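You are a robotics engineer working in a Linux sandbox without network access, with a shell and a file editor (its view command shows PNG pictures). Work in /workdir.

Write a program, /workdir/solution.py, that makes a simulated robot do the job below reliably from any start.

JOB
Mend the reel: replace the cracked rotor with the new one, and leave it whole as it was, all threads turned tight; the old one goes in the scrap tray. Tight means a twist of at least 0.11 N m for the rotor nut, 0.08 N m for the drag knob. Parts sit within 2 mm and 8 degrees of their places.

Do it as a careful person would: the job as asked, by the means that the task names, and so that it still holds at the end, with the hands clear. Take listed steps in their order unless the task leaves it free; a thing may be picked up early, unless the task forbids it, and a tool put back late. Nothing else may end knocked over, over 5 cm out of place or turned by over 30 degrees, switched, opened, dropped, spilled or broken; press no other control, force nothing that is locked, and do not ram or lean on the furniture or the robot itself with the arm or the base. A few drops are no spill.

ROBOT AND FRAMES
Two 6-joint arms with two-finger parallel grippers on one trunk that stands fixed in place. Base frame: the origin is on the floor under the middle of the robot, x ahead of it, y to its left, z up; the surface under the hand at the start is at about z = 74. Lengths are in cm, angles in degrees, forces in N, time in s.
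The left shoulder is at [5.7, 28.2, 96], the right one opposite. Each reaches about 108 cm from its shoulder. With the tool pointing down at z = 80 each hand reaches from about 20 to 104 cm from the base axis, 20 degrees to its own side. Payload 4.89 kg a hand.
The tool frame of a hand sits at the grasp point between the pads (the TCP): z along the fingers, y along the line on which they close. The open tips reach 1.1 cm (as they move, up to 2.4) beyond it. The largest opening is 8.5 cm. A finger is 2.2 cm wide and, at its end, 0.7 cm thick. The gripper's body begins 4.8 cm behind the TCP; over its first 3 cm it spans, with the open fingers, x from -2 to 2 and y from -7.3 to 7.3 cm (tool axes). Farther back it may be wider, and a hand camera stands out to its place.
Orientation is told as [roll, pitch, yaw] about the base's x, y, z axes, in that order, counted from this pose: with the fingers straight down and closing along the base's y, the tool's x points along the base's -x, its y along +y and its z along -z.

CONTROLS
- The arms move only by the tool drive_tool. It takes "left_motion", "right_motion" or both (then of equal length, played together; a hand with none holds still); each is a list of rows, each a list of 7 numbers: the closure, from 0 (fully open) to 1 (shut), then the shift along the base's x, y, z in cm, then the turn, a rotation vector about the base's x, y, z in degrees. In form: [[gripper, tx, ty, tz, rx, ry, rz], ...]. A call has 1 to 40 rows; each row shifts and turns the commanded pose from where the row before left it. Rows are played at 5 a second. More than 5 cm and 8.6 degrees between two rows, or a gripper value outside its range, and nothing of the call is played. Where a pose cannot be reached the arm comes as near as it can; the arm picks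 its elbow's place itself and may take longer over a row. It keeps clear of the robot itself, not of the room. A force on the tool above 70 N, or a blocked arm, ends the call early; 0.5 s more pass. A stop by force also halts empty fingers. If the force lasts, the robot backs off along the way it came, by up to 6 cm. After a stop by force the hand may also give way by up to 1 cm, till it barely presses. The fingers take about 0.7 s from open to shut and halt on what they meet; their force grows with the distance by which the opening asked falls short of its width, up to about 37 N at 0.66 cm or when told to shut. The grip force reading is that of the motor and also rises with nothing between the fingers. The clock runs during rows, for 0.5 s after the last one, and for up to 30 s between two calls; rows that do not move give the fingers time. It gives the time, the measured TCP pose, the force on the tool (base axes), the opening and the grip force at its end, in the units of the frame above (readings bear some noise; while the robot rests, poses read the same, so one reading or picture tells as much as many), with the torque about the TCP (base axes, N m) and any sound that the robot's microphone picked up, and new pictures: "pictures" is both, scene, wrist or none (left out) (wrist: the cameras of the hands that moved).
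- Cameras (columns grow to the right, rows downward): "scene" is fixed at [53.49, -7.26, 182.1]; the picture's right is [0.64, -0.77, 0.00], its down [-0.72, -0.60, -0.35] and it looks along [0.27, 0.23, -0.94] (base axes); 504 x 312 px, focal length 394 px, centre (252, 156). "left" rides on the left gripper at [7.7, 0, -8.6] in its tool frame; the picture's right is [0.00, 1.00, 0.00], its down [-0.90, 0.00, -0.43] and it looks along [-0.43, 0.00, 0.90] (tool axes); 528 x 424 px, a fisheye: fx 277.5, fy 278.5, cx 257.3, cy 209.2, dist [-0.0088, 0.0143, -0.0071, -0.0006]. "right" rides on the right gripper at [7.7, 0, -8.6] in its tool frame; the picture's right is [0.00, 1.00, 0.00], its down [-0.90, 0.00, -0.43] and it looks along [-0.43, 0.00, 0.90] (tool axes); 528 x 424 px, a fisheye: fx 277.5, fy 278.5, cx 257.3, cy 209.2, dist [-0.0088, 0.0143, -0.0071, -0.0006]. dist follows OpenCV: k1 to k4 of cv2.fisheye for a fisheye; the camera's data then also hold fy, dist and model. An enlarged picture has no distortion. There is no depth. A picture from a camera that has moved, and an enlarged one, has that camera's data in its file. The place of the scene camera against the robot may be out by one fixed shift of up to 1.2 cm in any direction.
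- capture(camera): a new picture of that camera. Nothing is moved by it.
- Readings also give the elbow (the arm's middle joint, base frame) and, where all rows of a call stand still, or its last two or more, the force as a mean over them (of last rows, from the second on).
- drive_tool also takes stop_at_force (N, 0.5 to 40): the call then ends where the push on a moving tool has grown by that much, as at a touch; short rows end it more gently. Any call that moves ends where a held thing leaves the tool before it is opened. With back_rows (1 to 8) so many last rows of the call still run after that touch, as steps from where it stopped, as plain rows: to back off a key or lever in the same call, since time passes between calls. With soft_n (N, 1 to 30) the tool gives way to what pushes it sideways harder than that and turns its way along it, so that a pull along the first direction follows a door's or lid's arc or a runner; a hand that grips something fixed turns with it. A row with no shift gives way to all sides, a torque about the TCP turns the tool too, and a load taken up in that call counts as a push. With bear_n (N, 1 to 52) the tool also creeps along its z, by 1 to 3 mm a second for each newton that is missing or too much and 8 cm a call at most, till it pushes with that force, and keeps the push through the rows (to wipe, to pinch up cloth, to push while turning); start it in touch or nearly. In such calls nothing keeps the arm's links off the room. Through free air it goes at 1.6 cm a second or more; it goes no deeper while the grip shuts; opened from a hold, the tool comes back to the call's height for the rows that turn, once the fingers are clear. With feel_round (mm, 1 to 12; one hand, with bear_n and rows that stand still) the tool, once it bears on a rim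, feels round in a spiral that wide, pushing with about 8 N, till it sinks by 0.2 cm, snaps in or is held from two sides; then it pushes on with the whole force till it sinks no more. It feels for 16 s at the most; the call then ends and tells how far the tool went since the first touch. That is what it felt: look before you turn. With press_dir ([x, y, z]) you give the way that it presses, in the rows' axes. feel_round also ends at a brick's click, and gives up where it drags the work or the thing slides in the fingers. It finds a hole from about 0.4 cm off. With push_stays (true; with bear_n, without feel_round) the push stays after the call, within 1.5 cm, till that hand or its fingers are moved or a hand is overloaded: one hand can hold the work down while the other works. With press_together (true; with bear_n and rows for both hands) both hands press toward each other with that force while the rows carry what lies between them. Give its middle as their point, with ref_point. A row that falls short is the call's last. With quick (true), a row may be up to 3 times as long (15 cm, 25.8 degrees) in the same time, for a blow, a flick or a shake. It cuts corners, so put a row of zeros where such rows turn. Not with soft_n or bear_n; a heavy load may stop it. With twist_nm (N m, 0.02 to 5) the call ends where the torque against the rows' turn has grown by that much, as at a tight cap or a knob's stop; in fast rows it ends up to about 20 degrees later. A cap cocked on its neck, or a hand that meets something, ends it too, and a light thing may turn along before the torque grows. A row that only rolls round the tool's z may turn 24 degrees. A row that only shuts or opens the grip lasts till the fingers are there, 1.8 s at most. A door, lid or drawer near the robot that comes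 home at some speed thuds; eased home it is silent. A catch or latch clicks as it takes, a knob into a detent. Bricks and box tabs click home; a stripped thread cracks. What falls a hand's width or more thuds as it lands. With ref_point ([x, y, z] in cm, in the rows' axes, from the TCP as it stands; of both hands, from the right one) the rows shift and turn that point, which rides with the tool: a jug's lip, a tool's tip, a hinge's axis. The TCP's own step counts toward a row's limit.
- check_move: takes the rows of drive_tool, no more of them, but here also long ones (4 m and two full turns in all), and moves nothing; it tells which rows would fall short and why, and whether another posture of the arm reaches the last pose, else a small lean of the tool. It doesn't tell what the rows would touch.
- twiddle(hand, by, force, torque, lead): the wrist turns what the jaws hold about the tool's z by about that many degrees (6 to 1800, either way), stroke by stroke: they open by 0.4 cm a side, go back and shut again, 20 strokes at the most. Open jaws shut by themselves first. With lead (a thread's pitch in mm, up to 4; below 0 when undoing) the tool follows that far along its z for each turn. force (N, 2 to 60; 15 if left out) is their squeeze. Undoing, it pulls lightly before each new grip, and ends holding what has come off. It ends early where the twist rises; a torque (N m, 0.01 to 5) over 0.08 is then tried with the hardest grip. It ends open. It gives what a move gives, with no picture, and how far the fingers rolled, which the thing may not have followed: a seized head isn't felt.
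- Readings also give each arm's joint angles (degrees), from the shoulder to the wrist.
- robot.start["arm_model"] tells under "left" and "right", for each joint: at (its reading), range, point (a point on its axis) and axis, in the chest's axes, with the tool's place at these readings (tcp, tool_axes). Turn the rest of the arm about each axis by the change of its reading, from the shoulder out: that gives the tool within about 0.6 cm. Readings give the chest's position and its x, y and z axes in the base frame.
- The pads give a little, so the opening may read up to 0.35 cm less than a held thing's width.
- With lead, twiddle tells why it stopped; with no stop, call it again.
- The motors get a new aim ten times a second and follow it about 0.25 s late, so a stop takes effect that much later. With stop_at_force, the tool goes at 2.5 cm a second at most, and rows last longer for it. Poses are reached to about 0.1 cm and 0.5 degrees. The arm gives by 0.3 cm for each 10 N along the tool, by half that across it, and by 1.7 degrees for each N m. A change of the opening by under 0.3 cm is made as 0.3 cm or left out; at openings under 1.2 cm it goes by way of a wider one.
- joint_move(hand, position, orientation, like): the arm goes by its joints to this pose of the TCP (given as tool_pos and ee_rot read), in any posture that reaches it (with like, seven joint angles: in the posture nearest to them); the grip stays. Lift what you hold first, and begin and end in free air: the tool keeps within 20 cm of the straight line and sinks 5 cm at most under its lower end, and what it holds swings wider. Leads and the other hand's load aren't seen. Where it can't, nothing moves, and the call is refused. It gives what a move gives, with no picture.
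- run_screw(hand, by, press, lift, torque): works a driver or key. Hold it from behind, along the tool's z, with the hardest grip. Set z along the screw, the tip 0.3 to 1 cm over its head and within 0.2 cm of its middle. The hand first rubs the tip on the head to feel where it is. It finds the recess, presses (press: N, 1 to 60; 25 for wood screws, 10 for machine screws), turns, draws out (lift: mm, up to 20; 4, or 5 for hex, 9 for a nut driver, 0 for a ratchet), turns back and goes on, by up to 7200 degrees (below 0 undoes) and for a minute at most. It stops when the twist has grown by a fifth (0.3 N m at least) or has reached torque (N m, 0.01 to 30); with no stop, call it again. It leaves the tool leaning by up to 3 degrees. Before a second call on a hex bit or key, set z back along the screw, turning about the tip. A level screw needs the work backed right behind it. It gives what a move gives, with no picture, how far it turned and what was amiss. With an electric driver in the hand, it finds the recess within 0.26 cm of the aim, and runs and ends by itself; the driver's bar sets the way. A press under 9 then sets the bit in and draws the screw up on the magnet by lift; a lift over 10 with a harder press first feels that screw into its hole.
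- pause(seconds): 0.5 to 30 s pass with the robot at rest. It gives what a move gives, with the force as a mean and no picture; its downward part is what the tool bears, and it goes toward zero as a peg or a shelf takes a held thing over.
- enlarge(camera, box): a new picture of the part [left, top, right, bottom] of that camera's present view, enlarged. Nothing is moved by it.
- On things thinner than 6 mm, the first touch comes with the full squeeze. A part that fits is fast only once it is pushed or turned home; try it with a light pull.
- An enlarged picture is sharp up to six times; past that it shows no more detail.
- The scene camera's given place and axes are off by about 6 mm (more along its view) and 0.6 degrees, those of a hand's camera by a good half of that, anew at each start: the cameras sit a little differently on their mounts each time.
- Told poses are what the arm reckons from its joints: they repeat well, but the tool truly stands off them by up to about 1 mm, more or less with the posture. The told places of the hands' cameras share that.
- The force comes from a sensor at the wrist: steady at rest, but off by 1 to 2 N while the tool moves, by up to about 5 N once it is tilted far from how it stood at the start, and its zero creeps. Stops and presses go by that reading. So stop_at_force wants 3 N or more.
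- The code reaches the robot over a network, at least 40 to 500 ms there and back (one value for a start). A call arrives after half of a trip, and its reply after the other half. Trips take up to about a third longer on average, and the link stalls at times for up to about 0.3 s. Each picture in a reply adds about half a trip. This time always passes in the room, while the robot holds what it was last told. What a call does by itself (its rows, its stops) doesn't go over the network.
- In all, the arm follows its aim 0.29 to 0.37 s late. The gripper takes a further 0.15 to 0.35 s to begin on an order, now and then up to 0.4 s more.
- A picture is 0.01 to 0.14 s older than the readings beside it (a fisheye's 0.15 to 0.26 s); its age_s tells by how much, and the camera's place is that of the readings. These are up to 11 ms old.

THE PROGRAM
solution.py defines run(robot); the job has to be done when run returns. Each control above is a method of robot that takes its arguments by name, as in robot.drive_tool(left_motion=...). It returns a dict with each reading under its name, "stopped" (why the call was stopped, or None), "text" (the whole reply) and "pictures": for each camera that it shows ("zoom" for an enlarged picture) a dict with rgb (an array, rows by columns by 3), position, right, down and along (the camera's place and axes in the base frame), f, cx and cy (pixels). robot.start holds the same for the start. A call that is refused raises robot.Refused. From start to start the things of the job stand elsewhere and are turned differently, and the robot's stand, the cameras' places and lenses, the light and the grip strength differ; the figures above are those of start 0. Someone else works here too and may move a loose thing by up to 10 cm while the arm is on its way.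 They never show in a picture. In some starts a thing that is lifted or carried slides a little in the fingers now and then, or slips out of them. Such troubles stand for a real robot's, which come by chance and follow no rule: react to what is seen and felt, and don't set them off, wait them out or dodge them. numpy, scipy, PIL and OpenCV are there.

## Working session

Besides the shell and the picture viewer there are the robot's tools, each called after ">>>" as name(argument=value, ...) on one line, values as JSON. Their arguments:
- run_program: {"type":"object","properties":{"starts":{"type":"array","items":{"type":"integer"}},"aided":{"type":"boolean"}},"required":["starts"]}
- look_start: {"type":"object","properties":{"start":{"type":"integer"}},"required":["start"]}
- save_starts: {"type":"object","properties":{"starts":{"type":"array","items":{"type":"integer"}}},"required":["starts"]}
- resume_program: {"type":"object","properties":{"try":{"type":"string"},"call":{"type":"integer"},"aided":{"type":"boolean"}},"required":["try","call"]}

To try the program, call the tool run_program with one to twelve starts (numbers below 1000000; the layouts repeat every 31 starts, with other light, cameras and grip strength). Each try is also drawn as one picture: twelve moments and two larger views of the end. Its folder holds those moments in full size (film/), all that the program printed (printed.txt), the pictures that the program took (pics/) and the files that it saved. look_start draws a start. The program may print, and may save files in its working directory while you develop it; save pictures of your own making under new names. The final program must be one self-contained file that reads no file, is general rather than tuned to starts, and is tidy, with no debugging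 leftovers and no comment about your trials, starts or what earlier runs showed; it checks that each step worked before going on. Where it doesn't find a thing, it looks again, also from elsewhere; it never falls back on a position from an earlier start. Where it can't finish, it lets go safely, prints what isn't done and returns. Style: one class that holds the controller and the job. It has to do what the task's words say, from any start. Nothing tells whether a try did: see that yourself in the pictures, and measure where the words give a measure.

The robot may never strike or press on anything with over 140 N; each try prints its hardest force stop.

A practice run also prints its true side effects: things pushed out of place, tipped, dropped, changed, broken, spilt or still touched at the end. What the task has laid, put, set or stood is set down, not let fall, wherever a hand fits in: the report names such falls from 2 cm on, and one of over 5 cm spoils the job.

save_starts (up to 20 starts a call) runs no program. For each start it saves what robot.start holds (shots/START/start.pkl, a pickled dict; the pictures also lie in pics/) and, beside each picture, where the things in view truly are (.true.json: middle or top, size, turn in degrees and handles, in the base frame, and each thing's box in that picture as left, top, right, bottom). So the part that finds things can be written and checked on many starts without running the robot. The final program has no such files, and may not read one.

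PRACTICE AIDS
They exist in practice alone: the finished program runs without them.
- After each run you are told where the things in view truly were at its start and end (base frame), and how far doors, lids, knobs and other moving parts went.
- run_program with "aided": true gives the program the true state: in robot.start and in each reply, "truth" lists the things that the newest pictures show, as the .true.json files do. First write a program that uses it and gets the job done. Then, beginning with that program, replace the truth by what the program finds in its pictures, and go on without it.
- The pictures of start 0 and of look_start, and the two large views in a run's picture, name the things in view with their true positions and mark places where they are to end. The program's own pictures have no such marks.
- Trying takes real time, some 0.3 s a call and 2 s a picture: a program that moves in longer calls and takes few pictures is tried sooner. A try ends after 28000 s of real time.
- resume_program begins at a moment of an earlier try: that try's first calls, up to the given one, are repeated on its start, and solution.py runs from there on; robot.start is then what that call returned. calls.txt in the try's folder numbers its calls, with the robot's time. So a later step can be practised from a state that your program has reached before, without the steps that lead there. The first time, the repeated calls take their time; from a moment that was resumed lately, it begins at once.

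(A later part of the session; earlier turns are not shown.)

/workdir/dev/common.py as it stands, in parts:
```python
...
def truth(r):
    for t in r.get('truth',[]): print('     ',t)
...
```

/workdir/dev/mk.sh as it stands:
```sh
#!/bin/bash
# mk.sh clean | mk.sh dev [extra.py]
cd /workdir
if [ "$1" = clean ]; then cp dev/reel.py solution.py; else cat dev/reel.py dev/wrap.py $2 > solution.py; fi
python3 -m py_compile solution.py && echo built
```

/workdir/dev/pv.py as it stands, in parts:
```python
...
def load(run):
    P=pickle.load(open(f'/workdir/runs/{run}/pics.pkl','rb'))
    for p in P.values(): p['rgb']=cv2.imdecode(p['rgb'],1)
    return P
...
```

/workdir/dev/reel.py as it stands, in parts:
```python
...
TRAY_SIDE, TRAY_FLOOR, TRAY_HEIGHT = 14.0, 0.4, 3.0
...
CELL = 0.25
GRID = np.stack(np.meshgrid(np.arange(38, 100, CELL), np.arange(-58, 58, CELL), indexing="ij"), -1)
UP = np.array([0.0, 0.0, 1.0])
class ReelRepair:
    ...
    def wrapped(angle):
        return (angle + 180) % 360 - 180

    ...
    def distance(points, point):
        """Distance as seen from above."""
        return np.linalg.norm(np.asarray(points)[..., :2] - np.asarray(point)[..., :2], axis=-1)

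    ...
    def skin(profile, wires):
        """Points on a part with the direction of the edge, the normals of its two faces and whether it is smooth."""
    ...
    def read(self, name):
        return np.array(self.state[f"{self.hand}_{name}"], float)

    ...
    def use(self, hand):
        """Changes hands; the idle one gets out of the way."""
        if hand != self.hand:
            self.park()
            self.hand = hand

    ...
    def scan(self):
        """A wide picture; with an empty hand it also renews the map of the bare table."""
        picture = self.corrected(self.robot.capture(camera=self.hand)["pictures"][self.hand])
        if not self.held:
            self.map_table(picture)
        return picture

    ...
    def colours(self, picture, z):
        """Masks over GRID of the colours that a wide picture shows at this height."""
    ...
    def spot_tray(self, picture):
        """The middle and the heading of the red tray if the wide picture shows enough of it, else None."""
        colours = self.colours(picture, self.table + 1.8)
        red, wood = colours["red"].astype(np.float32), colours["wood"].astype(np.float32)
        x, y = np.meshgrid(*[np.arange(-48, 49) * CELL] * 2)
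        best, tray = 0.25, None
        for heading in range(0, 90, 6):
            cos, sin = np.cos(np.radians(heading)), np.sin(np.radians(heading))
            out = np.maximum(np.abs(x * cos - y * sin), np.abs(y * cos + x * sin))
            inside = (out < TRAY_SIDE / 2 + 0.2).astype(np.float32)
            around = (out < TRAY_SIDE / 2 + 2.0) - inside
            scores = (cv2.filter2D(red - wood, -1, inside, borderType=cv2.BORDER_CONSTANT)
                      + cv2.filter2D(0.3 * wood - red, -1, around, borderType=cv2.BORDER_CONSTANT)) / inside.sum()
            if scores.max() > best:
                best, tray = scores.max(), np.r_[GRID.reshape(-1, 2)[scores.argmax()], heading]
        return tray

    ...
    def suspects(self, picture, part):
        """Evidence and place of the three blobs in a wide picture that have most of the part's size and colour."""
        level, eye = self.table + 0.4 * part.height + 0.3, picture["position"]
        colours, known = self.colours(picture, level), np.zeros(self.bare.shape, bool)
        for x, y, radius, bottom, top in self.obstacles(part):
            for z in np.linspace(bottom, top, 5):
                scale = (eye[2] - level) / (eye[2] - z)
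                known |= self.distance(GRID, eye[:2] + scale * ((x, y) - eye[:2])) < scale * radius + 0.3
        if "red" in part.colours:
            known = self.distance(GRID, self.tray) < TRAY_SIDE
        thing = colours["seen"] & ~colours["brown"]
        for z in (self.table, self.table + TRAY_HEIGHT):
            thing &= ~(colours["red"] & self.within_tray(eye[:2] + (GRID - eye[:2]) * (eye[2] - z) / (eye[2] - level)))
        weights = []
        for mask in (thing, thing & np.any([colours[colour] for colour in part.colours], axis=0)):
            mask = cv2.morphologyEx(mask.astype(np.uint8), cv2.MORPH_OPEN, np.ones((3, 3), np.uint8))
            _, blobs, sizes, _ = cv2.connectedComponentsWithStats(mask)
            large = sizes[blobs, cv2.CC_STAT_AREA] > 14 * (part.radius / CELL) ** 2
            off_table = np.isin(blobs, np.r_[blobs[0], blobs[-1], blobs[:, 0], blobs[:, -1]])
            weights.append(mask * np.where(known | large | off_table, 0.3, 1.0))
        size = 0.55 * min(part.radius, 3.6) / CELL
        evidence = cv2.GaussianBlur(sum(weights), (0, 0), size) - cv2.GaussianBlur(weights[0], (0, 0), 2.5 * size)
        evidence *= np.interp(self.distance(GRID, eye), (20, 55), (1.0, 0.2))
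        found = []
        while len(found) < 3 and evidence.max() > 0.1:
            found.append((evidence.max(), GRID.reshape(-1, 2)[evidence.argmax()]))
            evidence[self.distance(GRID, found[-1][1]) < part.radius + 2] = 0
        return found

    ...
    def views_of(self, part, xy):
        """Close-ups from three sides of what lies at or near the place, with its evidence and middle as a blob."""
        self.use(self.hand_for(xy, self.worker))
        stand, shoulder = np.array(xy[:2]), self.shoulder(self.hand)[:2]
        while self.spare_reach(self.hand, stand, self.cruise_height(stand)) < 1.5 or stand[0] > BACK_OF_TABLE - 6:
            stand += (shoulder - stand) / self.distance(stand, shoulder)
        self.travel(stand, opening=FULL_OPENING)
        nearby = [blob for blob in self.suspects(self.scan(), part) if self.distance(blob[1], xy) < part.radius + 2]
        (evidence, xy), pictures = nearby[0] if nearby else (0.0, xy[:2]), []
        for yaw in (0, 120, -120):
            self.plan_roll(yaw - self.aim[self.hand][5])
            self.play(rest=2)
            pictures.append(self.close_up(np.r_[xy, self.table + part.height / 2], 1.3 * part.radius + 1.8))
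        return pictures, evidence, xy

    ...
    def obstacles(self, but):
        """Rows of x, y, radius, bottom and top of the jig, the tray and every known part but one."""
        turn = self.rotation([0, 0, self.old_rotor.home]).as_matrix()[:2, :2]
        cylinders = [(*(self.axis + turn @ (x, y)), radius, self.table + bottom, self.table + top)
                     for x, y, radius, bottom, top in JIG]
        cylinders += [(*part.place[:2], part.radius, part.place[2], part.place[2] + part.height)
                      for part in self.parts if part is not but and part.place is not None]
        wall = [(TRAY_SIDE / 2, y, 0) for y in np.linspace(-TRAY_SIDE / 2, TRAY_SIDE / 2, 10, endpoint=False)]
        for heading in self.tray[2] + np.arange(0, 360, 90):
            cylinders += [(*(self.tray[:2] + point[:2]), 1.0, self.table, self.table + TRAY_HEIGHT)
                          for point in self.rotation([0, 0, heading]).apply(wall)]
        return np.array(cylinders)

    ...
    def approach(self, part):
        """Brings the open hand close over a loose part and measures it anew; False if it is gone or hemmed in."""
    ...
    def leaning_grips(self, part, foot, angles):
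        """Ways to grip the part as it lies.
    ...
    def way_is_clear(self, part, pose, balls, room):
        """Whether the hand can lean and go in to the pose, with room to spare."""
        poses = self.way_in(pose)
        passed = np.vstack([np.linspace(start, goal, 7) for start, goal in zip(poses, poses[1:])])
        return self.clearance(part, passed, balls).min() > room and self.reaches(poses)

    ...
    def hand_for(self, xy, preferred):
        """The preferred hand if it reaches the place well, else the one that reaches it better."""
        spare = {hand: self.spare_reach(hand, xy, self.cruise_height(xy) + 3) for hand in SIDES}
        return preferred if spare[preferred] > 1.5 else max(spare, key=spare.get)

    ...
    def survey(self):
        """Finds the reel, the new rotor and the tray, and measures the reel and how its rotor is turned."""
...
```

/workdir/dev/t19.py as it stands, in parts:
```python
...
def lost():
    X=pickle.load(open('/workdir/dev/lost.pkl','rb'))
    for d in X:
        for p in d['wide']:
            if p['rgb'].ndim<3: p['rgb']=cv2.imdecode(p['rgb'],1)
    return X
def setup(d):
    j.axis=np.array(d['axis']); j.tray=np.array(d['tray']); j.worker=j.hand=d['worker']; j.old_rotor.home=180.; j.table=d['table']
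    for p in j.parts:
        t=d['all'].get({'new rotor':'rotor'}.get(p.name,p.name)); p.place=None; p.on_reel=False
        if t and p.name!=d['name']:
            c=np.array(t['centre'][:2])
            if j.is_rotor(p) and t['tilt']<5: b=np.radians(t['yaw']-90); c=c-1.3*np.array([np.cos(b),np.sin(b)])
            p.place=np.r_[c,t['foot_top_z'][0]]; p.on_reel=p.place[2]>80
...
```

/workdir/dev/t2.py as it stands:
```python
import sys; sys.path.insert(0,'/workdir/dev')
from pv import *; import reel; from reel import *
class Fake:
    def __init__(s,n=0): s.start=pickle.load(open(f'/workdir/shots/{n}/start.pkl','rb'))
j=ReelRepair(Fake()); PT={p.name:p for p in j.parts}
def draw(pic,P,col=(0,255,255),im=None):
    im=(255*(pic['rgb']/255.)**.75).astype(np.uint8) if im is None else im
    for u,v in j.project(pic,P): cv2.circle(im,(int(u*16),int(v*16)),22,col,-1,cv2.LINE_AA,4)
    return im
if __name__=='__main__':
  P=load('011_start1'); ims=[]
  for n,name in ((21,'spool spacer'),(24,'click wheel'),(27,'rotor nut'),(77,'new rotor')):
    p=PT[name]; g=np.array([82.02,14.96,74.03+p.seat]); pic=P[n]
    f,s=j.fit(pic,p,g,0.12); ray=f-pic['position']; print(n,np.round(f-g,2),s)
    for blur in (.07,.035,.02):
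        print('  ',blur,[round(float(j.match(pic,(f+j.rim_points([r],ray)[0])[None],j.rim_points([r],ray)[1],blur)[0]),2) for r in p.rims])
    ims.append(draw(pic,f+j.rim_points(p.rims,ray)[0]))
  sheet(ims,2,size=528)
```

View /workdir/dev/m.png

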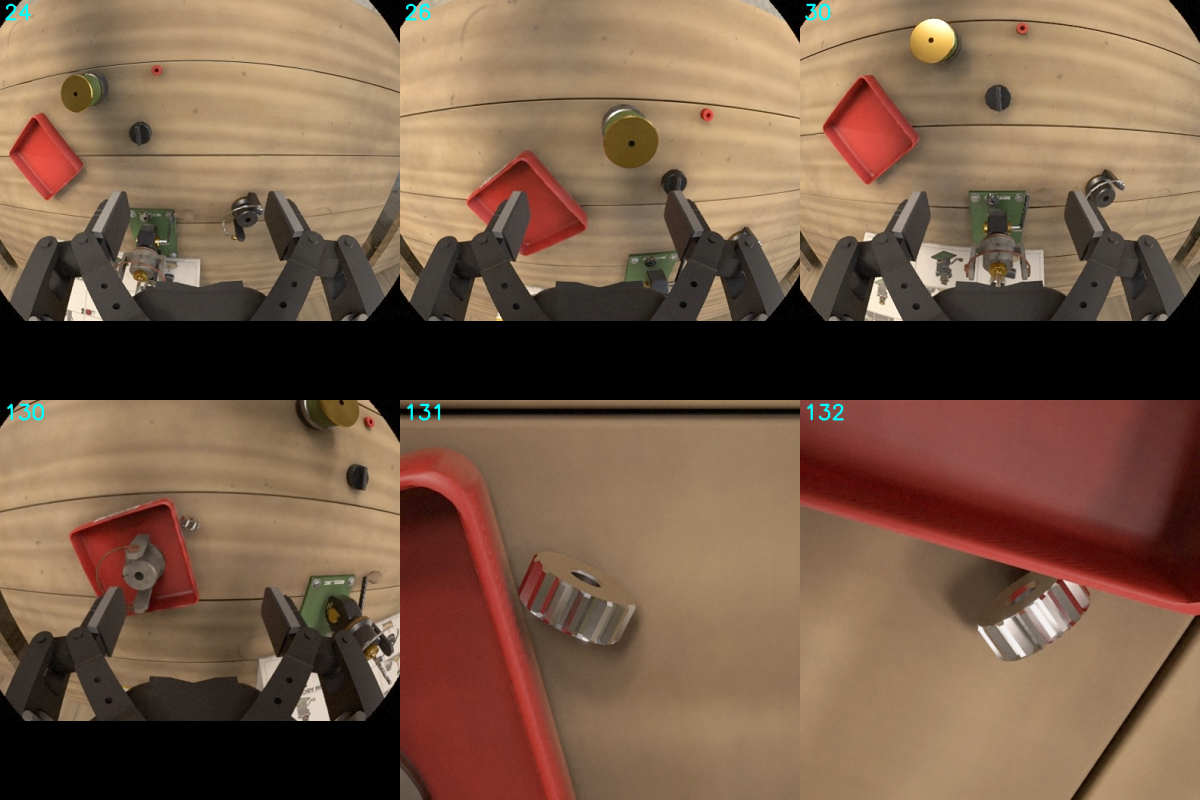

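```bash
cd /workdir && cat dev/t22.py; grep "spot_tray" runs/020_start138/log.txt | cut -c1-100; python3 - <<'E'
import pickle
P=pickle.load(open('/workdir/runs/020_start138/pics.pkl','rb'))
print(P[130]['truth'].get('scrap tray'))
E
```

```text
from t19 import *
import time,warnings; warnings.simplefilter('ignore')
from multiprocessing import Pool
cv2.setNumThreads(1)
d=lost()[129]; j.reaches=lambda poses:True
def one(k):
    rng=np.random.default_rng(k); setup(d)
    names=['drag knob','spool','spool spacer','click wheel','rotor nut','new rotor']; p=PT[names[k%6]]
    for i,n in enumerate(names[:5]): PT[n].place=np.r_[j.axis,74+PT[n].seat] if i>k%6 else None
    PT['new rotor'].place=None
    if k%6==5: PT['cracked rotor'].place=None
    rest=p.rests[rng.integers(len(p.rests))]; a=np.array([rng.uniform(-180,180),*rest]); R=Rotation.from_euler('ZYZ',a,degrees=True)
    pts=R.apply(p.skin.points); th=rng.uniform(60,300); u=np.array([np.cos(np.radians(th)),np.sin(np.radians(th)),0]); O=j.obstacles(p)
    for r in np.arange(18,0,-.1):
        f=np.r_[j.axis,74-pts[:,2].min()]+r*u-R.apply(p.height/2*UP)*(1,1,0); q=f+pts
        if ((j.distance(q[:,None],O)<O[:,2])&(q[:,None,2]>O[:,3])&(q[:,None,2]<O[:,4]))[:,:30].any(): break
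    f=f+.2*u; p.place=f
    W=sorted(j.leaning_grips(p,f,a),key=lambda w:w.cost); C=next((w for w in W if j.way_is_clear(p,w.pose,w.balls,.1)),None)
    return p.name[-5:],round(th),round(r,1),a.round().tolist(),C and round(C.cost,1),C and C.width in [b[2] for b in p.belts]
with Pool(2) as pool: R=pool.map(one,range(90))
for r in R:
    if r[4] is None: print(r)
print(sum(r[4] is not None for r in R),'of',len(R),'belts',sum(bool(r[5]) for r in R))
   4.2   < spot_tray (pic)  -> None  cpu0.2
   7.9   < spot_tray (pic)  -> [75.75, -37.5, 12.0]  cpu0.2
 329.6   < spot_tray (pic)  -> [75.25, -35.75, 12.0]  cpu0.2
 331.1   < spot_tray (pic)  -> [75.25, -35.75, 12.0]  cpu0.2
 340.8    < spot_tray (pic)  -> [75.5, -35.75, 12.0]  cpu0.2
{'name': 'scrap tray', 'centre': [75.2, -35.7, 75.5], 'size': [14.0, 14.0, 3.0], 'yaw': -76.0, 'tilt': 0, 'foot_top_z': [74.0, 77.0], 'at': 846.7}
```

```bash
cd /workdir && cat dev/t19.py | head -40; cat > dev/t24.py <<'E'
# parts lying against the tray's wall (outside or inside): is there a grip?
from t19 import *
import time,warnings; warnings.simplefilter('ignore')
from multiprocessing import Pool
cv2.setNumThreads(1)
d=lost()[129]; j.reaches=lambda poses:True
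def one(k):
    rng=np.random.default_rng(k); setup(d); j.tray=np.array([70.,-22.,rng.uniform(0,90)]); j.hand='right'
    names=['drag knob','spool','spool spacer','click wheel','rotor nut','new rotor']; p=PT[names[k%6]]
    for n in names: PT[n].place=None
    rest=p.rests[rng.integers(len(p.rests))]; a=np.array([rng.uniform(-180,180),*rest]); R=Rotation.from_euler('ZYZ',a,degrees=True)
    pts=R.apply(p.skin.points); th=j.tray[2]+90*rng.integers(4); u=np.array([np.cos(np.radians(th)),np.sin(np.radians(th)),0]); v=np.cross(UP,u)
    low=pts[pts[:,2]-pts[:,2].min()<3]
    f=np.r_[j.tray[:2],74-pts[:,2].min()]+u*(7.03-(low@u).min())+v*rng.uniform(-6,6); p.place=f
    t=time.time()
    W=sorted(j.leaning_grips(p,f,a),key=lambda w:w.cost); C=next((w for w in W if j.way_is_clear(p,w.pose,w.balls,.1)),None)
    return p.name[-5:],round(j.wrapped(a[0]-th)),a[1:].round().tolist(),round(time.time()-t,1),C and round(C.cost,1),C and C.width in [b[2] for b in p.belts]
with Pool(2) as pool: R=pool.map(one,range(72))
for r in R:
    if r[4] is None: print(r)
print(sum(r[4] is not None for r in R),'of',len(R),'belts',sum(bool(r[5]) for r in R),'time',np.mean([r[3] for r in R]))
E
cd dev && time python3 t24.py
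```

```text
from t2 import *
def lost():
    X=pickle.load(open('/workdir/dev/lost.pkl','rb'))
    for d in X:
        for p in d['wide']:
            if p['rgb'].ndim<3: p['rgb']=cv2.imdecode(p['rgb'],1)
    return X
def setup(d):
    j.axis=np.array(d['axis']); j.tray=np.array(d['tray']); j.worker=j.hand=d['worker']; j.old_rotor.home=180.; j.table=d['table']
    for p in j.parts:
        t=d['all'].get({'new rotor':'rotor'}.get(p.name,p.name)); p.place=None; p.on_reel=False
        if t and p.name!=d['name']:
            c=np.array(t['centre'][:2])
            if j.is_rotor(p) and t['tilt']<5: b=np.radians(t['yaw']-90); c=c-1.3*np.array([np.cos(b),np.sin(b)])
            p.place=np.r_[c,t['foot_top_z'][0]]; p.on_reel=p.place[2]>80
if __name__=='__main__':
    hit=[];false=[]
    for i,d in enumerate(lost()):
        setup(d); c=d['truth']['centre'] if d['truth'] else (0,0,0); p=PT[d['name']]; out=[]; show=False
        for w in d['wide']:
            seen=j.colours(w,75)['seen'][j.distance(GRID,c)<.3].any() and c[2]>70
            S=j.suspects(w,p); ok=[e for e,q in S if j.distance(q,c)<p.radius+1.5]; bad=[(e,q) for e,q in S if j.distance(q,c)>=p.radius+1.5]
            if seen: hit.append(max(ok+[0]))
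            false.append(max([e for e,q in bad]+[0]))
            o=('*%.2f'%max(ok+[0]) if seen else '-')+''.join(' (%.0f,%.0f)%.2f'%(*q,e) for e,q in bad[:1] if e>.3)
            out.append(o); show|=(seen and max(ok+[0])<.5) or false[-1]>.5
        if show: print(i,d['run'][9:],d['name'][-5:],np.round(c[:2]),'|'.join(out))
    hit,false=np.array(hit),np.array(false)
    print('seen',len(hit),'>.5',(hit>.5).sum(),'>.3',(hit>.3).sum(),'>0',(hit>0).sum(),' false of',len(false),'>.5',(false>.5).sum(),'>.3',(false>.3).sum(),'>.2',(false>.2).sum())
('pacer', 0, [0.0, 0.0], 1.7, None, None)
('wheel', 101, [0.0, 0.0], 1.7, None, None)
('rotor', 23, [0.0, 0.0], 2.8, None, None)
('pacer', -5, [0.0, 0.0], 1.7, None, None)
('wheel', -131, [90.0, 0.0], 3.6, None, None)
('pacer', -92, [90.0, 0.0], 2.0, None, None)
('wheel', -28, [90.0, 0.0], 4.0, None, None)
('pacer', 109, [0.0, 0.0], 1.8, None, None)
('wheel', -175, [0.0, 0.0], 1.6, None, None)
('r nut', 179, [90.0, 0.0], 4.0, None, None)
('pacer', 160, [90.0, 0.0], 2.0, None, None)
('wheel', 71, [0.0, 0.0], 1.7, None, None)
('pacer', 121, [90.0, 0.0], 1.9, None, None)
('wheel', -73, [0.0, 0.0], 1.7, None, None)
('pacer', 36, [0.0, 0.0], 1.8, None, None)
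('r nut', -87, [0.0, 0.0], 1.8, None, None)
('pacer', -135, [90.0, 0.0], 1.9, None, None)
('wheel', -137, [90.0, 0.0], 4.2, None, None)
('pacer', 36, [90.0, 0.0], 2.0, None, None)
('wheel', 97, [90.0, 0.0], 4.3, None, None)
(' knob', 9, [90.0, 45.0], 9.1, None, None)
('pacer', 108, [0.0, 0.0], 1.9, None, None)
('wheel', -29, [90.0, 0.0], 4.4, None, None)
('r nut', -30, [90.0, 0.0], 4.8, None, None)
('pacer', -134, [90.0, 0.0], 2.0, None, None)
('wheel', -70, [90.0, 0.0], 4.2, None, None)
('pacer', 109, [90.0, 0.0], 2.1, None, None)
('wheel', -101, [90.0, 0.0], 4.2, None, None)
('r nut', 82, [0.0, 0.0], 1.9, None, None)
43 of 72 belts 32 time 7.002777777777778
real	4m33.225s
user	8m20.775s
sys	0m0.726s
```

```bash
cd /workdir && python3 - <<'E'
s=open('dev/reel.py').read()
old='''        wall = [(TRAY_SIDE / 2, y, 0) for y in np.linspace(-TRAY_SIDE / 2, TRAY_SIDE / 2, 10, endpoint=False)]
        for heading in self.tray[2] + np.arange(0, 360, 90):
            cylinders += [(*(self.tray[:2] + point[:2]), 1.0, self.table, self.table + TRAY_HEIGHT)
'''
new='''        half = TRAY_SIDE / 2 - 0.25
        wall = [(half, y, 0) for y in np.linspace(-half, half, 18, endpoint=False)]
        for heading in self.tray[2] + np.arange(0, 360, 90):
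            cylinders += [(*(self.tray[:2] + point[:2]), 0.45, self.table, self.table + TRAY_HEIGHT)
'''
assert old in s; s=s.replace(old,new)
old='''        nearby = [blob for blob in self.suspects(self.scan(), part) if self.distance(blob[1], xy) < part.radius + 2]
'''
new='''        overview = self.scan()
        tray = self.spot_tray(overview)
        if tray is not None and self.distance(tray, stand) < TRAY_SIDE:
            self.tray = tray
        nearby = [blob for blob in self.suspects(overview, part) if self.distance(blob[1], xy) < part.radius + 2]
'''
assert old in s; s=s.replace(old,new)
s=s.replace("for heading in range(0, 90, 6):","for heading in range(0, 90, 3):")
open('dev/reel.py','w').write(s)
E
grep -n "glance\|note_heading" dev/reel.py; cd dev && sed -i 's/range(72))/[k for k in range(108) if k%6 in (2,3,4)])/' t24.py && time python3 t24.py && python3 t19.py | tail -1
```

```text
569:    def glance(self, part, guess, span):
590:            foot = self.glance(part, feet[scores.argmax()], 0.6)
896:        foot = self.glance(part, part.place, 2.0)
1254:            seen = self.glance(reel, foot, 2.5)
54 of 54 belts 29 time 3.8648148148148147
Still running in the background as job /tmp/bash_jobs.1000/724b7c4dc94d (pid 8657).
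real	1m49.100s
user	3m27.244s
sys	0m0.536s
```

```bash
cd /workdir && kill -- -$(cat /tmp/bash_jobs.1000/724b7c4dc94d/pid); python3 - <<'E'
s=open('dev/reel.py').read()
old=s[s.index("        colours, known = self.colours(picture, level), np.zeros(self.bare.shape, bool)"):s.index('''        if "red" in part.colours:''')]
new='''        colours, known = self.colours(picture, level), np.zeros(self.bare.shape, np.uint8)
        for x, y, radius, bottom, top in self.obstacles(part):
            for scale in (eye[2] - level) / (eye[2] - np.linspace(bottom, top, 5)):
                row, column = (eye[:2] + scale * ((x, y) - eye[:2]) - GRID[0, 0]) / CELL
                cv2.circle(known, (round(column), round(row)), round(abs(scale * radius + 0.3) / CELL), 1, -1)
'''
s=s.replace(old,new)
open('dev/reel.py','w').write(s)
E
sed -n '/def suspects/,/return found/p' dev/reel.py; cd dev; time timeout 550 python3 t19.py | tail -1
```

```text
    def suspects(self, picture, part):
        """Evidence and place of the three blobs in a wide picture that have most of the part's size and colour."""
        level, eye = self.table + 0.4 * part.height + 0.3, picture["position"]
        colours, known = self.colours(picture, level), np.zeros(self.bare.shape, np.uint8)
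        for x, y, radius, bottom, top in self.obstacles(part):
            for scale in (eye[2] - level) / (eye[2] - np.linspace(bottom, top, 5)):
                row, column = (eye[:2] + scale * ((x, y) - eye[:2]) - GRID[0, 0]) / CELL
                cv2.circle(known, (round(column), round(row)), round(abs(scale * radius + 0.3) / CELL), 1, -1)
        if "red" in part.colours:
            known = self.distance(GRID, self.tray) < TRAY_SIDE
        thing = colours["seen"] & ~colours["brown"]
        for z in (self.table, self.table + TRAY_HEIGHT):
            thing &= ~(colours["red"] & self.within_tray(eye[:2] + (GRID - eye[:2]) * (eye[2] - z) / (eye[2] - level)))
        weights = []
        for mask in (thing, thing & np.any([colours[colour] for colour in part.colours], axis=0)):
            mask = cv2.morphologyEx(mask.astype(np.uint8), cv2.MORPH_OPEN, np.ones((3, 3), np.uint8))
            _, blobs, sizes, _ = cv2.connectedComponentsWithStats(mask)
            large = sizes[blobs, cv2.CC_STAT_AREA] > 14 * (part.radius / CELL) ** 2
            off_table = np.isin(blobs, np.r_[blobs[0], blobs[-1], blobs[:, 0], blobs[:, -1]])
            weights.append(mask * np.where(known | large | off_table, 0.3, 1.0))
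        size = 0.55 * min(part.radius, 3.6) / CELL
        evidence = cv2.GaussianBlur(sum(weights), (0, 0), size) - cv2.GaussianBlur(weights[0], (0, 0), 2.5 * size)
        evidence *= np.interp(self.distance(GRID, eye), (20, 55), (1.0, 0.2))
        found = []
        while len(found) < 3 and evidence.max() > 0.1:
            found.append((evidence.max(), GRID.reshape(-1, 2)[evidence.argmax()]))
            evidence[self.distance(GRID, found[-1][1]) < part.radius + 2] = 0
        return found
seen 270 >.5 252 >.3 258 >0 259  false of 390 >.5 60 >.3 208 >.2 269
real	0m28.940s
user	0m25.313s
sys	0m4.412s
```

```bash
cd /workdir && cat > dev/x8.py <<'E'
def MAIN(job):
    job.survey(); P=job.robot; t=P.truth['spool']['centre']
    print('axis err',np.round(job.axis-t[:2],2),'table',round(job.table,2),'home',job.old_rotor.home,job.worker,np.round(job.camera_error[job.hand],2))
    job.use(job.hand_for(job.new_rotor.place,'left'))
    print('approach',job.approach(job.new_rotor),job.hand,np.round(job.new_rotor.place,2),job.new_rotor.heading)
E
dev/mk.sh dev dev/x8.py
```

```text
built
```

>>> run_program(starts=[126,186,187,189,191,193,195,197,199,200,202,204], aided=true)

```text
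start 126: the program ran to its end; ended at 39 s after 32 calls; force stops 0; side effects: none; picture: runs/021_start126/film.png
truly, at the start (base frame, cm): rotor middle [88.0, 20.9, 77.1], turned -132.0 degrees; spool middle [82.0, 5.0, 89.2], turned -90.0 degrees; drag knob middle [82.0, 5.0, 93.7], turned -90.0 degrees; cracked rotor middle [80.7, 5.0, 86.3], turned -90.0 degrees; scrap top [75.1, -15.5, 74.4], turned -104.0 degrees
truly, at the end (base frame, cm): rotor middle [88.0, 20.9, 77.1], turned -132.0 degrees; spool middle [82.0, 5.0, 89.2], turned -90.0 degrees; drag knob middle [82.0, 5.0, 93.7], turned -90.0 degrees; cracked rotor middle [80.7, 5.0, 86.3], turned -90.0 degrees; scrap top [75.1, -15.5, 74.4], turned -104.0 degrees; leaflet middle [111.9, -8.1, 87.3], turned -98.0 degrees; scrap tray middle [75.1, -15.5, 75.5], turned -104.0 degrees
axis err [ 0.01 -0.  ] table 74.02 home 178.5 left [ 0.04  0.19  0.86  0.1   0.03 -0.32]
approach True left [88.98 20.07 74.  ] 139.0
sim time 39.2 calls 32

start 186: the program ran to its end; ended at 33 s after 28 calls; force stops 0; side effects: none; picture: runs/021_start186/film.png
truly, at the start (base frame, cm): rotor middle [88.2, 21.9, 77.1], turned 13.0 degrees; spool middle [82.0, 15.0, 89.2], turned -90.0 degrees; drag knob middle [82.0, 15.0, 93.7], turned -90.0 degrees; cracked rotor middle [80.7, 15.0, 86.3], turned -90.0 degrees; scrap top [89.0, -13.4, 74.4], turned -119.0 degrees
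truly, at the end (base frame, cm): rotor middle [88.2, 21.9, 77.1], turned 13.0 degrees; spool middle [82.0, 15.0, 89.2], turned -90.0 degrees; drag knob middle [82.0, 15.0, 93.7], turned -90.0 degrees; cracked rotor middle [80.7, 15.0, 86.3], turned -90.0 degrees; scrap top [89.0, -13.4, 74.4], turned -119.0 degrees; leaflet middle [115.8, 22.2, 87.3], turned -88.0 degrees; scrap tray middle [89.0, -13.4, 75.5], turned -119.0 degrees
axis err [0.   0.03] table 74.03 home -180.5 left [ 0.11  0.19  0.47 -0.02 -0.52 -0.04]
approach False left [87.92 23.17 74.  ] -78.5
sim time 32.1 calls 28

start 187: the program ran to its end; ended at 49 s after 31 calls; force stops 0; side effects: none; picture: runs/021_start187/film.png
truly, at the start (base frame, cm): rotor middle [79.2, 48.2, 77.1], turned 159.0 degrees; spool middle [82.0, 15.0, 89.2], turned -90.0 degrees; drag knob middle [82.0, 15.0, 93.7], turned -90.0 degrees; cracked rotor middle [80.7, 15.0, 86.3], turned -90.0 degrees; scrap top [81.2, -18.8, 74.4], turned -123.0 degrees
truly, at the end (base frame, cm): rotor middle [79.2, 48.2, 77.1], turned 159.0 degrees; spool middle [82.0, 15.0, 89.2], turned -90.0 degrees; drag knob middle [82.0, 15.0, 93.7], turned -90.0 degrees; cracked rotor middle [80.7, 15.0, 86.3], turned -90.0 degrees; scrap top [81.2, -18.8, 74.4], turned -123.0 degrees
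axis err [ 0. -0.] table 74.02 home -180.5 left [-0.26 -0.2   0.22 -0.11  0.02 -0.26]
approach True left [78.81 47.01 74.  ] 68.0
sim time 47.9 calls 31

start 189: the program ran to its end; ended at 68 s after 43 calls; force stops 0; side effects: none; picture: runs/021_start189/film.png
truly, at the start (base frame, cm): rotor middle [85.1, 26.4, 77.1], turned 82.0 degrees; spool middle [82.0, -5.0, 89.2], turned -90.0 degrees; drag knob middle [82.0, -5.0, 93.7], turned -90.0 degrees; cracked rotor middle [80.7, -5.0, 86.3], turned -90.0 degrees; scrap top [83.1, -25.9, 74.4], turned -114.0 degrees
truly, at the end (base frame, cm): rotor middle [85.1, 26.4, 77.1], turned 82.0 degrees; spool middle [82.0, -5.0, 89.2], turned -90.0 degrees; drag knob middle [82.0, -5.0, 93.7], turned -90.0 degrees; cracked rotor middle [80.7, -5.0, 86.3], turned -90.0 degrees; scrap top [83.1, -25.9, 74.4], turned -114.0 degrees; leaflet middle [108.0, 5.9, 87.3], turned -79.0 degrees
axis err [-0.01  0.05] table 74.09 home -180.0 right [0.29 0.22 0.12 0.09 0.05 0.17]
approach True left [83.88 26.61 74.  ] -8.0
sim time 67.9 calls 43

start 191: the program ran to its end; ended at 67 s after 43 calls; force stops 0; side effects: none; picture: runs/021_start191/film.png
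truly, at the start (base frame, cm): rotor middle [86.2, 30.4, 77.1], turned -24.0 degrees; spool middle [82.0, -5.0, 89.2], turned -90.0 degrees; drag knob middle [82.0, -5.0, 93.7], turned -90.0 degrees; cracked rotor middle [80.7, -5.0, 86.3], turned -90.0 degrees; scrap top [64.0, -24.7, 74.4], turned -114.0 degrees
truly, at the end (base frame, cm): rotor middle [86.2, 30.4, 77.1], turned -24.0 degrees; spool middle [82.0, -5.0, 89.2], turned -90.0 degrees; drag knob middle [82.0, -5.0, 93.7], turned -90.0 degrees; cracked rotor middle [80.7, -5.0, 86.3], turned -90.0 degrees; scrap top [64.0, -24.7, 74.4], turned -114.0 degrees; scrap tray middle [64.0, -24.7, 75.5], turned -114.0 degrees; leaflet middle [103.0, -10.3, 87.3], turned -106.0 degrees
axis err [-0.   -0.03] table 74.06 home 179.5 right [ 0.02 -0.06  0.01  0.02  0.44  0.14]
approach True left [86.76 31.58 74.  ] -114.0
sim time 66.1 calls 43

start 193: the program ran to its end; ended at 68 s after 43 calls; force stops 0; side effects: none; picture: runs/021_start193/film.png
truly, at the start (base frame, cm): rotor middle [77.4, 12.8, 77.1], turned -19.0 degrees; spool middle [82.0, -5.0, 89.2], turned -90.0 degrees; drag knob middle [82.0, -5.0, 93.7], turned -90.0 degrees; cracked rotor middle [80.7, -5.0, 86.3], turned -90.0 degrees; scrap top [66.4, -26.7, 74.4], turned -56.0 degrees
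truly, at the end (base frame, cm): rotor middle [77.4, 12.8, 77.1], turned -19.0 degrees; spool middle [82.0, -5.0, 89.2], turned -90.0 degrees; drag knob middle [82.0, -5.0, 93.7], turned -90.0 degrees; cracked rotor middle [80.7, -5.0, 86.3], turned -90.0 degrees; scrap top [66.4, -26.7, 74.4], turned -56.0 degrees; leaflet middle [102.2, -16.3, 87.3], turned -94.0 degrees; scrap tray middle [66.4, -26.7, 75.5], turned -56.0 degrees
axis err [ 0.02 -0.03] table 74.04 home 178.5 right [-0.04 -0.08  0.1   0.42  0.03 -0.21]
approach True left [77.73 14.   74.  ] -108.5
sim time 67.2 calls 43

start 195: the program ran to its end; ended at 41 s after 31 calls; force stops 0; side effects: none; picture: runs/021_start195/film.png
truly, at the start (base frame, cm): rotor middle [69.5, 34.8, 77.1], turned -35.0 degrees; spool middle [82.0, 10.0, 89.2], turned -90.0 degrees; drag knob middle [82.0, 10.0, 93.7], turned -90.0 degrees; cracked rotor middle [80.7, 10.0, 86.3], turned -90.0 degrees; scrap top [75.1, -18.0, 74.4], turned -103.0 degrees; scrap tray middle [75.1, -18.0, 75.5], turned -103.0 degrees
truly, at the end (base frame, cm): rotor middle [69.5, 34.8, 77.1], turned -35.0 degrees; spool middle [82.0, 10.0, 89.2], turned -90.0 degrees; drag knob middle [82.0, 10.0, 93.7], turned -90.0 degrees; cracked rotor middle [80.7, 10.0, 86.3], turned -90.0 degrees; scrap top [75.1, -18.0, 74.4], turned -103.0 degrees
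axis err [-0.03 -0.01] table 74.05 home 178.5 left [-0.23  0.03  0.19  0.05 -0.45  0.42]
approach True left [70.25 35.87 74.  ] -125.0
sim time 40.2 calls 31

start 197: the program ran to its end; ended at 37 s after 31 calls; force stops 0; side effects: none; picture: runs/021_start197/film.png
truly, at the start (base frame, cm): rotor middle [77.0, 41.9, 77.1], turned 150.0 degrees; spool middle [82.0, 5.0, 89.2], turned -90.0 degrees; drag knob middle [82.0, 5.0, 93.7], turned -90.0 degrees; cracked rotor middle [80.7, 5.0, 86.3], turned -90.0 degrees; scrap top [83.5, -27.9, 74.4], turned -123.0 degrees
truly, at the end (base frame, cm): rotor middle [77.0, 41.9, 77.1], turned 150.0 degrees; spool middle [82.0, 5.0, 89.2], turned -90.0 degrees; drag knob middle [82.0, 5.0, 93.7], turned -90.0 degrees; cracked rotor middle [80.7, 5.0, 86.3], turned -90.0 degrees; scrap top [83.5, -27.9, 74.4], turned -123.0 degrees
axis err [0.03 0.01] table 74.02 home 178.5 left [-0.17 -0.02  0.72  0.08  0.03  0.14]
approach True left [76.38 40.81 74.  ] 59.5
sim time 36.6 calls 31

start 199: the program ran to its end; ended at 51 s after 32 calls; force stops 0; side effects: none; picture: runs/021_start199/film.png
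truly, at the start (base frame, cm): rotor middle [79.6, 26.1, 77.1], turned -8.0 degrees; spool middle [82.0, 15.0, 89.2], turned -90.0 degrees; drag knob middle [82.0, 15.0, 93.7], turned -90.0 degrees; cracked rotor middle [80.7, 15.0, 86.3], turned -90.0 degrees; scrap top [85.4, -18.1, 74.4], turned -87.0 degrees
truly, at the end (base frame, cm): rotor middle [79.6, 26.1, 77.1], turned -8.0 degrees; spool middle [82.0, 15.0, 89.2], turned -90.0 degrees; drag knob middle [82.0, 15.0, 93.7], turned -90.0 degrees; cracked rotor middle [80.7, 15.0, 86.3], turned -90.0 degrees; scrap top [85.4, -18.1, 74.4], turned -87.0 degrees; leaflet middle [117.6, 7.7, 87.3], turned -91.0 degrees
axis err [-0.01 -0.19] table 74.09 home -181.5 left [-0.1  -0.21  0.12 -0.04  0.32 -0.01]
approach True left [79.82 27.22 74.  ] -97.5
sim time 50.7 calls 32

start 200: the program ran to its end; ended at 73 s after 45 calls; force stops 0; side effects: none; picture: runs/021_start200/film.png
truly, at the start (base frame, cm): rotor middle [80.8, 17.2, 77.1], turned -148.0 degrees; spool middle [82.0, -5.0, 89.2], turned -90.0 degrees; drag knob middle [82.0, -5.0, 93.7], turned -90.0 degrees; cracked rotor middle [80.7, -5.0, 86.3], turned -90.0 degrees; scrap top [75.1, -35.7, 74.4], turned -76.0 degrees
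truly, at the end (base frame, cm): rotor middle [80.8, 17.2, 77.1], turned -148.0 degrees; spool middle [82.0, -5.0, 89.2], turned -90.0 degrees; drag knob middle [82.0, -5.0, 93.7], turned -90.0 degrees; cracked rotor middle [80.7, -5.0, 86.3], turned -90.0 degrees; scrap top [75.1, -35.7, 74.4], turned -76.0 degrees; leaflet middle [103.2, 7.2, 87.3], turned -80.0 degrees
axis err [ 0.03 -0.15] table 73.95 home 179.5 right [ 0.06 -0.07 -0.03 -0.05  0.01  0.14]
approach True left [81.46 16.15 74.  ] 122.0
sim time 72.3 calls 45

start 202: the program ran to its end; ended at 48 s after 31 calls; force stops 0; side effects: none; picture: runs/021_start202/film.png
truly, at the start (base frame, cm): rotor middle [76.6, 23.1, 77.1], turned -87.0 degrees; spool middle [82.0, 5.0, 89.2], turned -90.0 degrees; drag knob middle [82.0, 5.0, 93.7], turned -90.0 degrees; cracked rotor middle [80.7, 5.0, 86.3], turned -90.0 degrees; scrap top [85.4, -24.1, 74.4], turned -71.0 degrees
truly, at the end (base frame, cm): rotor middle [76.6, 23.1, 77.1], turned -87.0 degrees; spool middle [82.0, 5.0, 89.2], turned -90.0 degrees; drag knob middle [82.0, 5.0, 93.7], turned -90.0 degrees; cracked rotor middle [80.7, 5.0, 86.3], turned -90.0 degrees; scrap top [85.4, -24.1, 74.4], turned -71.0 degrees; leaflet middle [107.2, 17.5, 87.3], turned -96.0 degrees
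axis err [ 0.02 -0.02] table 74.01 home 180.0 left [ 0.17 -0.29 -0.48  0.13 -0.16  0.02]
approach True left [77.95 23.2  74.  ] -177.5
sim time 47.7 calls 31

start 204: the program ran to its end; ended at 58 s after 32 calls; force stops 0; side effects: none; picture: runs/021_start204/film.png
truly, at the start (base frame, cm): rotor middle [85.9, 21.8, 77.1], turned -82.0 degrees; spool middle [82.0, 10.0, 89.2], turned -90.0 degrees; drag knob middle [82.0, 10.0, 93.7], turned -90.0 degrees; cracked rotor middle [80.7, 10.0, 86.3], turned -90.0 degrees; scrap top [75.0, -14.8, 74.4], turned -87.0 degrees
truly, at the end (base frame, cm): rotor middle [85.9, 21.8, 77.1], turned -82.0 degrees; spool middle [82.0, 10.0, 89.2], turned -90.0 degrees; drag knob middle [82.0, 10.0, 93.7], turned -90.0 degrees; cracked rotor middle [80.7, 10.0, 86.3], turned -90.0 degrees; scrap top [75.0, -14.8, 74.4], turned -87.0 degrees; leaflet middle [108.5, 12.4, 87.3], turned -77.0 degrees; scrap tray middle [75.0, -14.8, 75.5], turned -87.0 degrees
axis err [0.01 0.  ] table 73.99 home -180.0 left [-0.38 -0.18  0.19  0.13 -0.07  0.06]
approach True left [87.17 22.03 74.  ] -172.5
sim time 56.6 calls 32
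```

```bash
cd /workdir; for s in 199 200 186; do grep "< fit (pic,reel\|< calibrate\|grasp_yaw" runs/021_start$s/log.txt | sed -E 's/TRUE.*//' | cut -c1-140; echo; done; grep -h "< fit (pic,reel" runs/021_*/log.txt | sed -E 's/.*\],([0-9.]+)\) +(TRUE|cpu).*/\1/' | sort -n | head -8 | tr '\n' ' '
```

```text
   5.5    < fit (pic,reel,[82.25, 14.75, 86.1],0.60) {depth=1.20} -> ([82.23, 14.92, 86.18],0.52)   
  10.9  < fit (pic,reel,[82.23, 14.92, 86.1],2.50) {depth=1.20} -> ([82.07, 15.04, 86.14],0.61)   
  13.9   < fit (pic,reel,[82.07, 15.04, 86.1],2.00) {depth=1.20} -> ([82.12, 14.96, 86.18],0.52)   
  16.8   < fit (pic,reel,[82.07, 15.04, 86.1],2.00) {depth=1.20} -> ([82.08, 15.07, 86.26],0.54)   
  19.5   < fit (pic,reel,[82.07, 15.04, 86.1],2.00) {depth=1.20} -> ([82.02, 15.02, 86.3],0.50)   
  23.2   < fit (pic,reel,[82.07, 15.04, 86.1],2.00) {depth=1.20} -> ([81.78, 14.73, 86.22],0.51)   
  27.9   < fit (pic,reel,[82.07, 15.04, 86.1],2.00) {depth=1.20} -> ([82.14, 14.69, 86.26],0.56)   
  27.9  < calibrate   -> [81.99, 14.81, 86.1] [-0.1, -0.21, 0.21, -0.04, 0.32, -0.01]
  39.1  < grasp_yaw (new rotor)  -> 16.00  cpu0.1

   4.9    < fit (pic,reel,[81.75, -5.75, 86.1],0.60) {depth=1.20} -> ([81.72, -5.76, 85.98],0.48)   
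  18.7  < fit (pic,reel,[81.72, -5.76, 86.1],2.50) {depth=1.20} -> ([82.15, -5.08, 85.86],0.62)   
  21.6   < fit (pic,reel,[82.15, -5.08, 86.1],2.00) {depth=1.20} -> ([82.16, -5.02, 85.86],0.55)   
  24.2   < fit (pic,reel,[82.15, -5.08, 86.1],2.00) {depth=1.20} -> ([82.25, -5.14, 85.82],0.55)   
  26.9   < fit (pic,reel,[82.15, -5.08, 86.1],2.00) {depth=1.20} -> ([82.14, -5.08, 85.9],0.55)   
  30.2   < fit (pic,reel,[82.15, -5.08, 86.1],2.00) {depth=1.20} -> ([81.9, -5.1, 85.98],0.53)   
  34.6   < fit (pic,reel,[82.15, -5.08, 86.1],2.00) {depth=1.20} -> ([82.05, -5.29, 85.9],0.54)   
  34.6  < calibrate   -> [82.03, -5.15, 86.1] [0.06, -0.07, -0.08, -0.05, 0.01, 0.14]
  67.1  < calibrate   -> [81.44, 16.18, 74.0] [-0.2, 0.26, 0.44, -0.05, -0.37, -0.11]
  67.1  < grasp_yaw (new rotor)  -> 32.00  cpu0.1

   5.0    < fit (pic,reel,[82.25, 14.5, 86.1],0.60) {depth=1.20} -> ([82.14, 14.64, 86.1],0.52)   
   8.6  < fit (pic,reel,[82.14, 14.64, 86.1],2.50) {depth=1.20} -> ([82.01, 14.87, 86.34],0.60)   
  11.1   < fit (pic,reel,[82.01, 14.87, 86.1],2.00) {depth=1.20} -> ([82.06, 14.77, 86.26],0.53)   
  13.4   < fit (pic,reel,[82.01, 14.87, 86.1],2.00) {depth=1.20} -> ([82.05, 14.87, 86.38],0.53)   
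  15.4   < fit (pic,reel,[82.01, 14.87, 86.1],2.00) {depth=1.20} -> ([81.93, 14.82, 86.7],0.50)   
  18.6   < fit (pic,reel,[82.01, 14.87, 86.1],2.00) {depth=1.20} -> ([82.16, 15.12, 86.5],0.55)   
  22.6   < fit (pic,reel,[82.01, 14.87, 86.1],2.00) {depth=1.20} -> ([81.83, 15.15, 86.5],0.57)   
  22.6  < calibrate   -> [82.0, 15.03, 86.1] [0.11, 0.19, 0.5, -0.02, -0.52, -0.04]
  32.1  < grasp_yaw (new rotor)  -> None  cpu0.1

0.44 0.45 0.47 0.48 0.48 0.49 0.49 0.49 
```

```bash
cd /workdir && cp dev/reel.py dev/bak/reel_022.py && dev/mk.sh dev
```

```text
built
```

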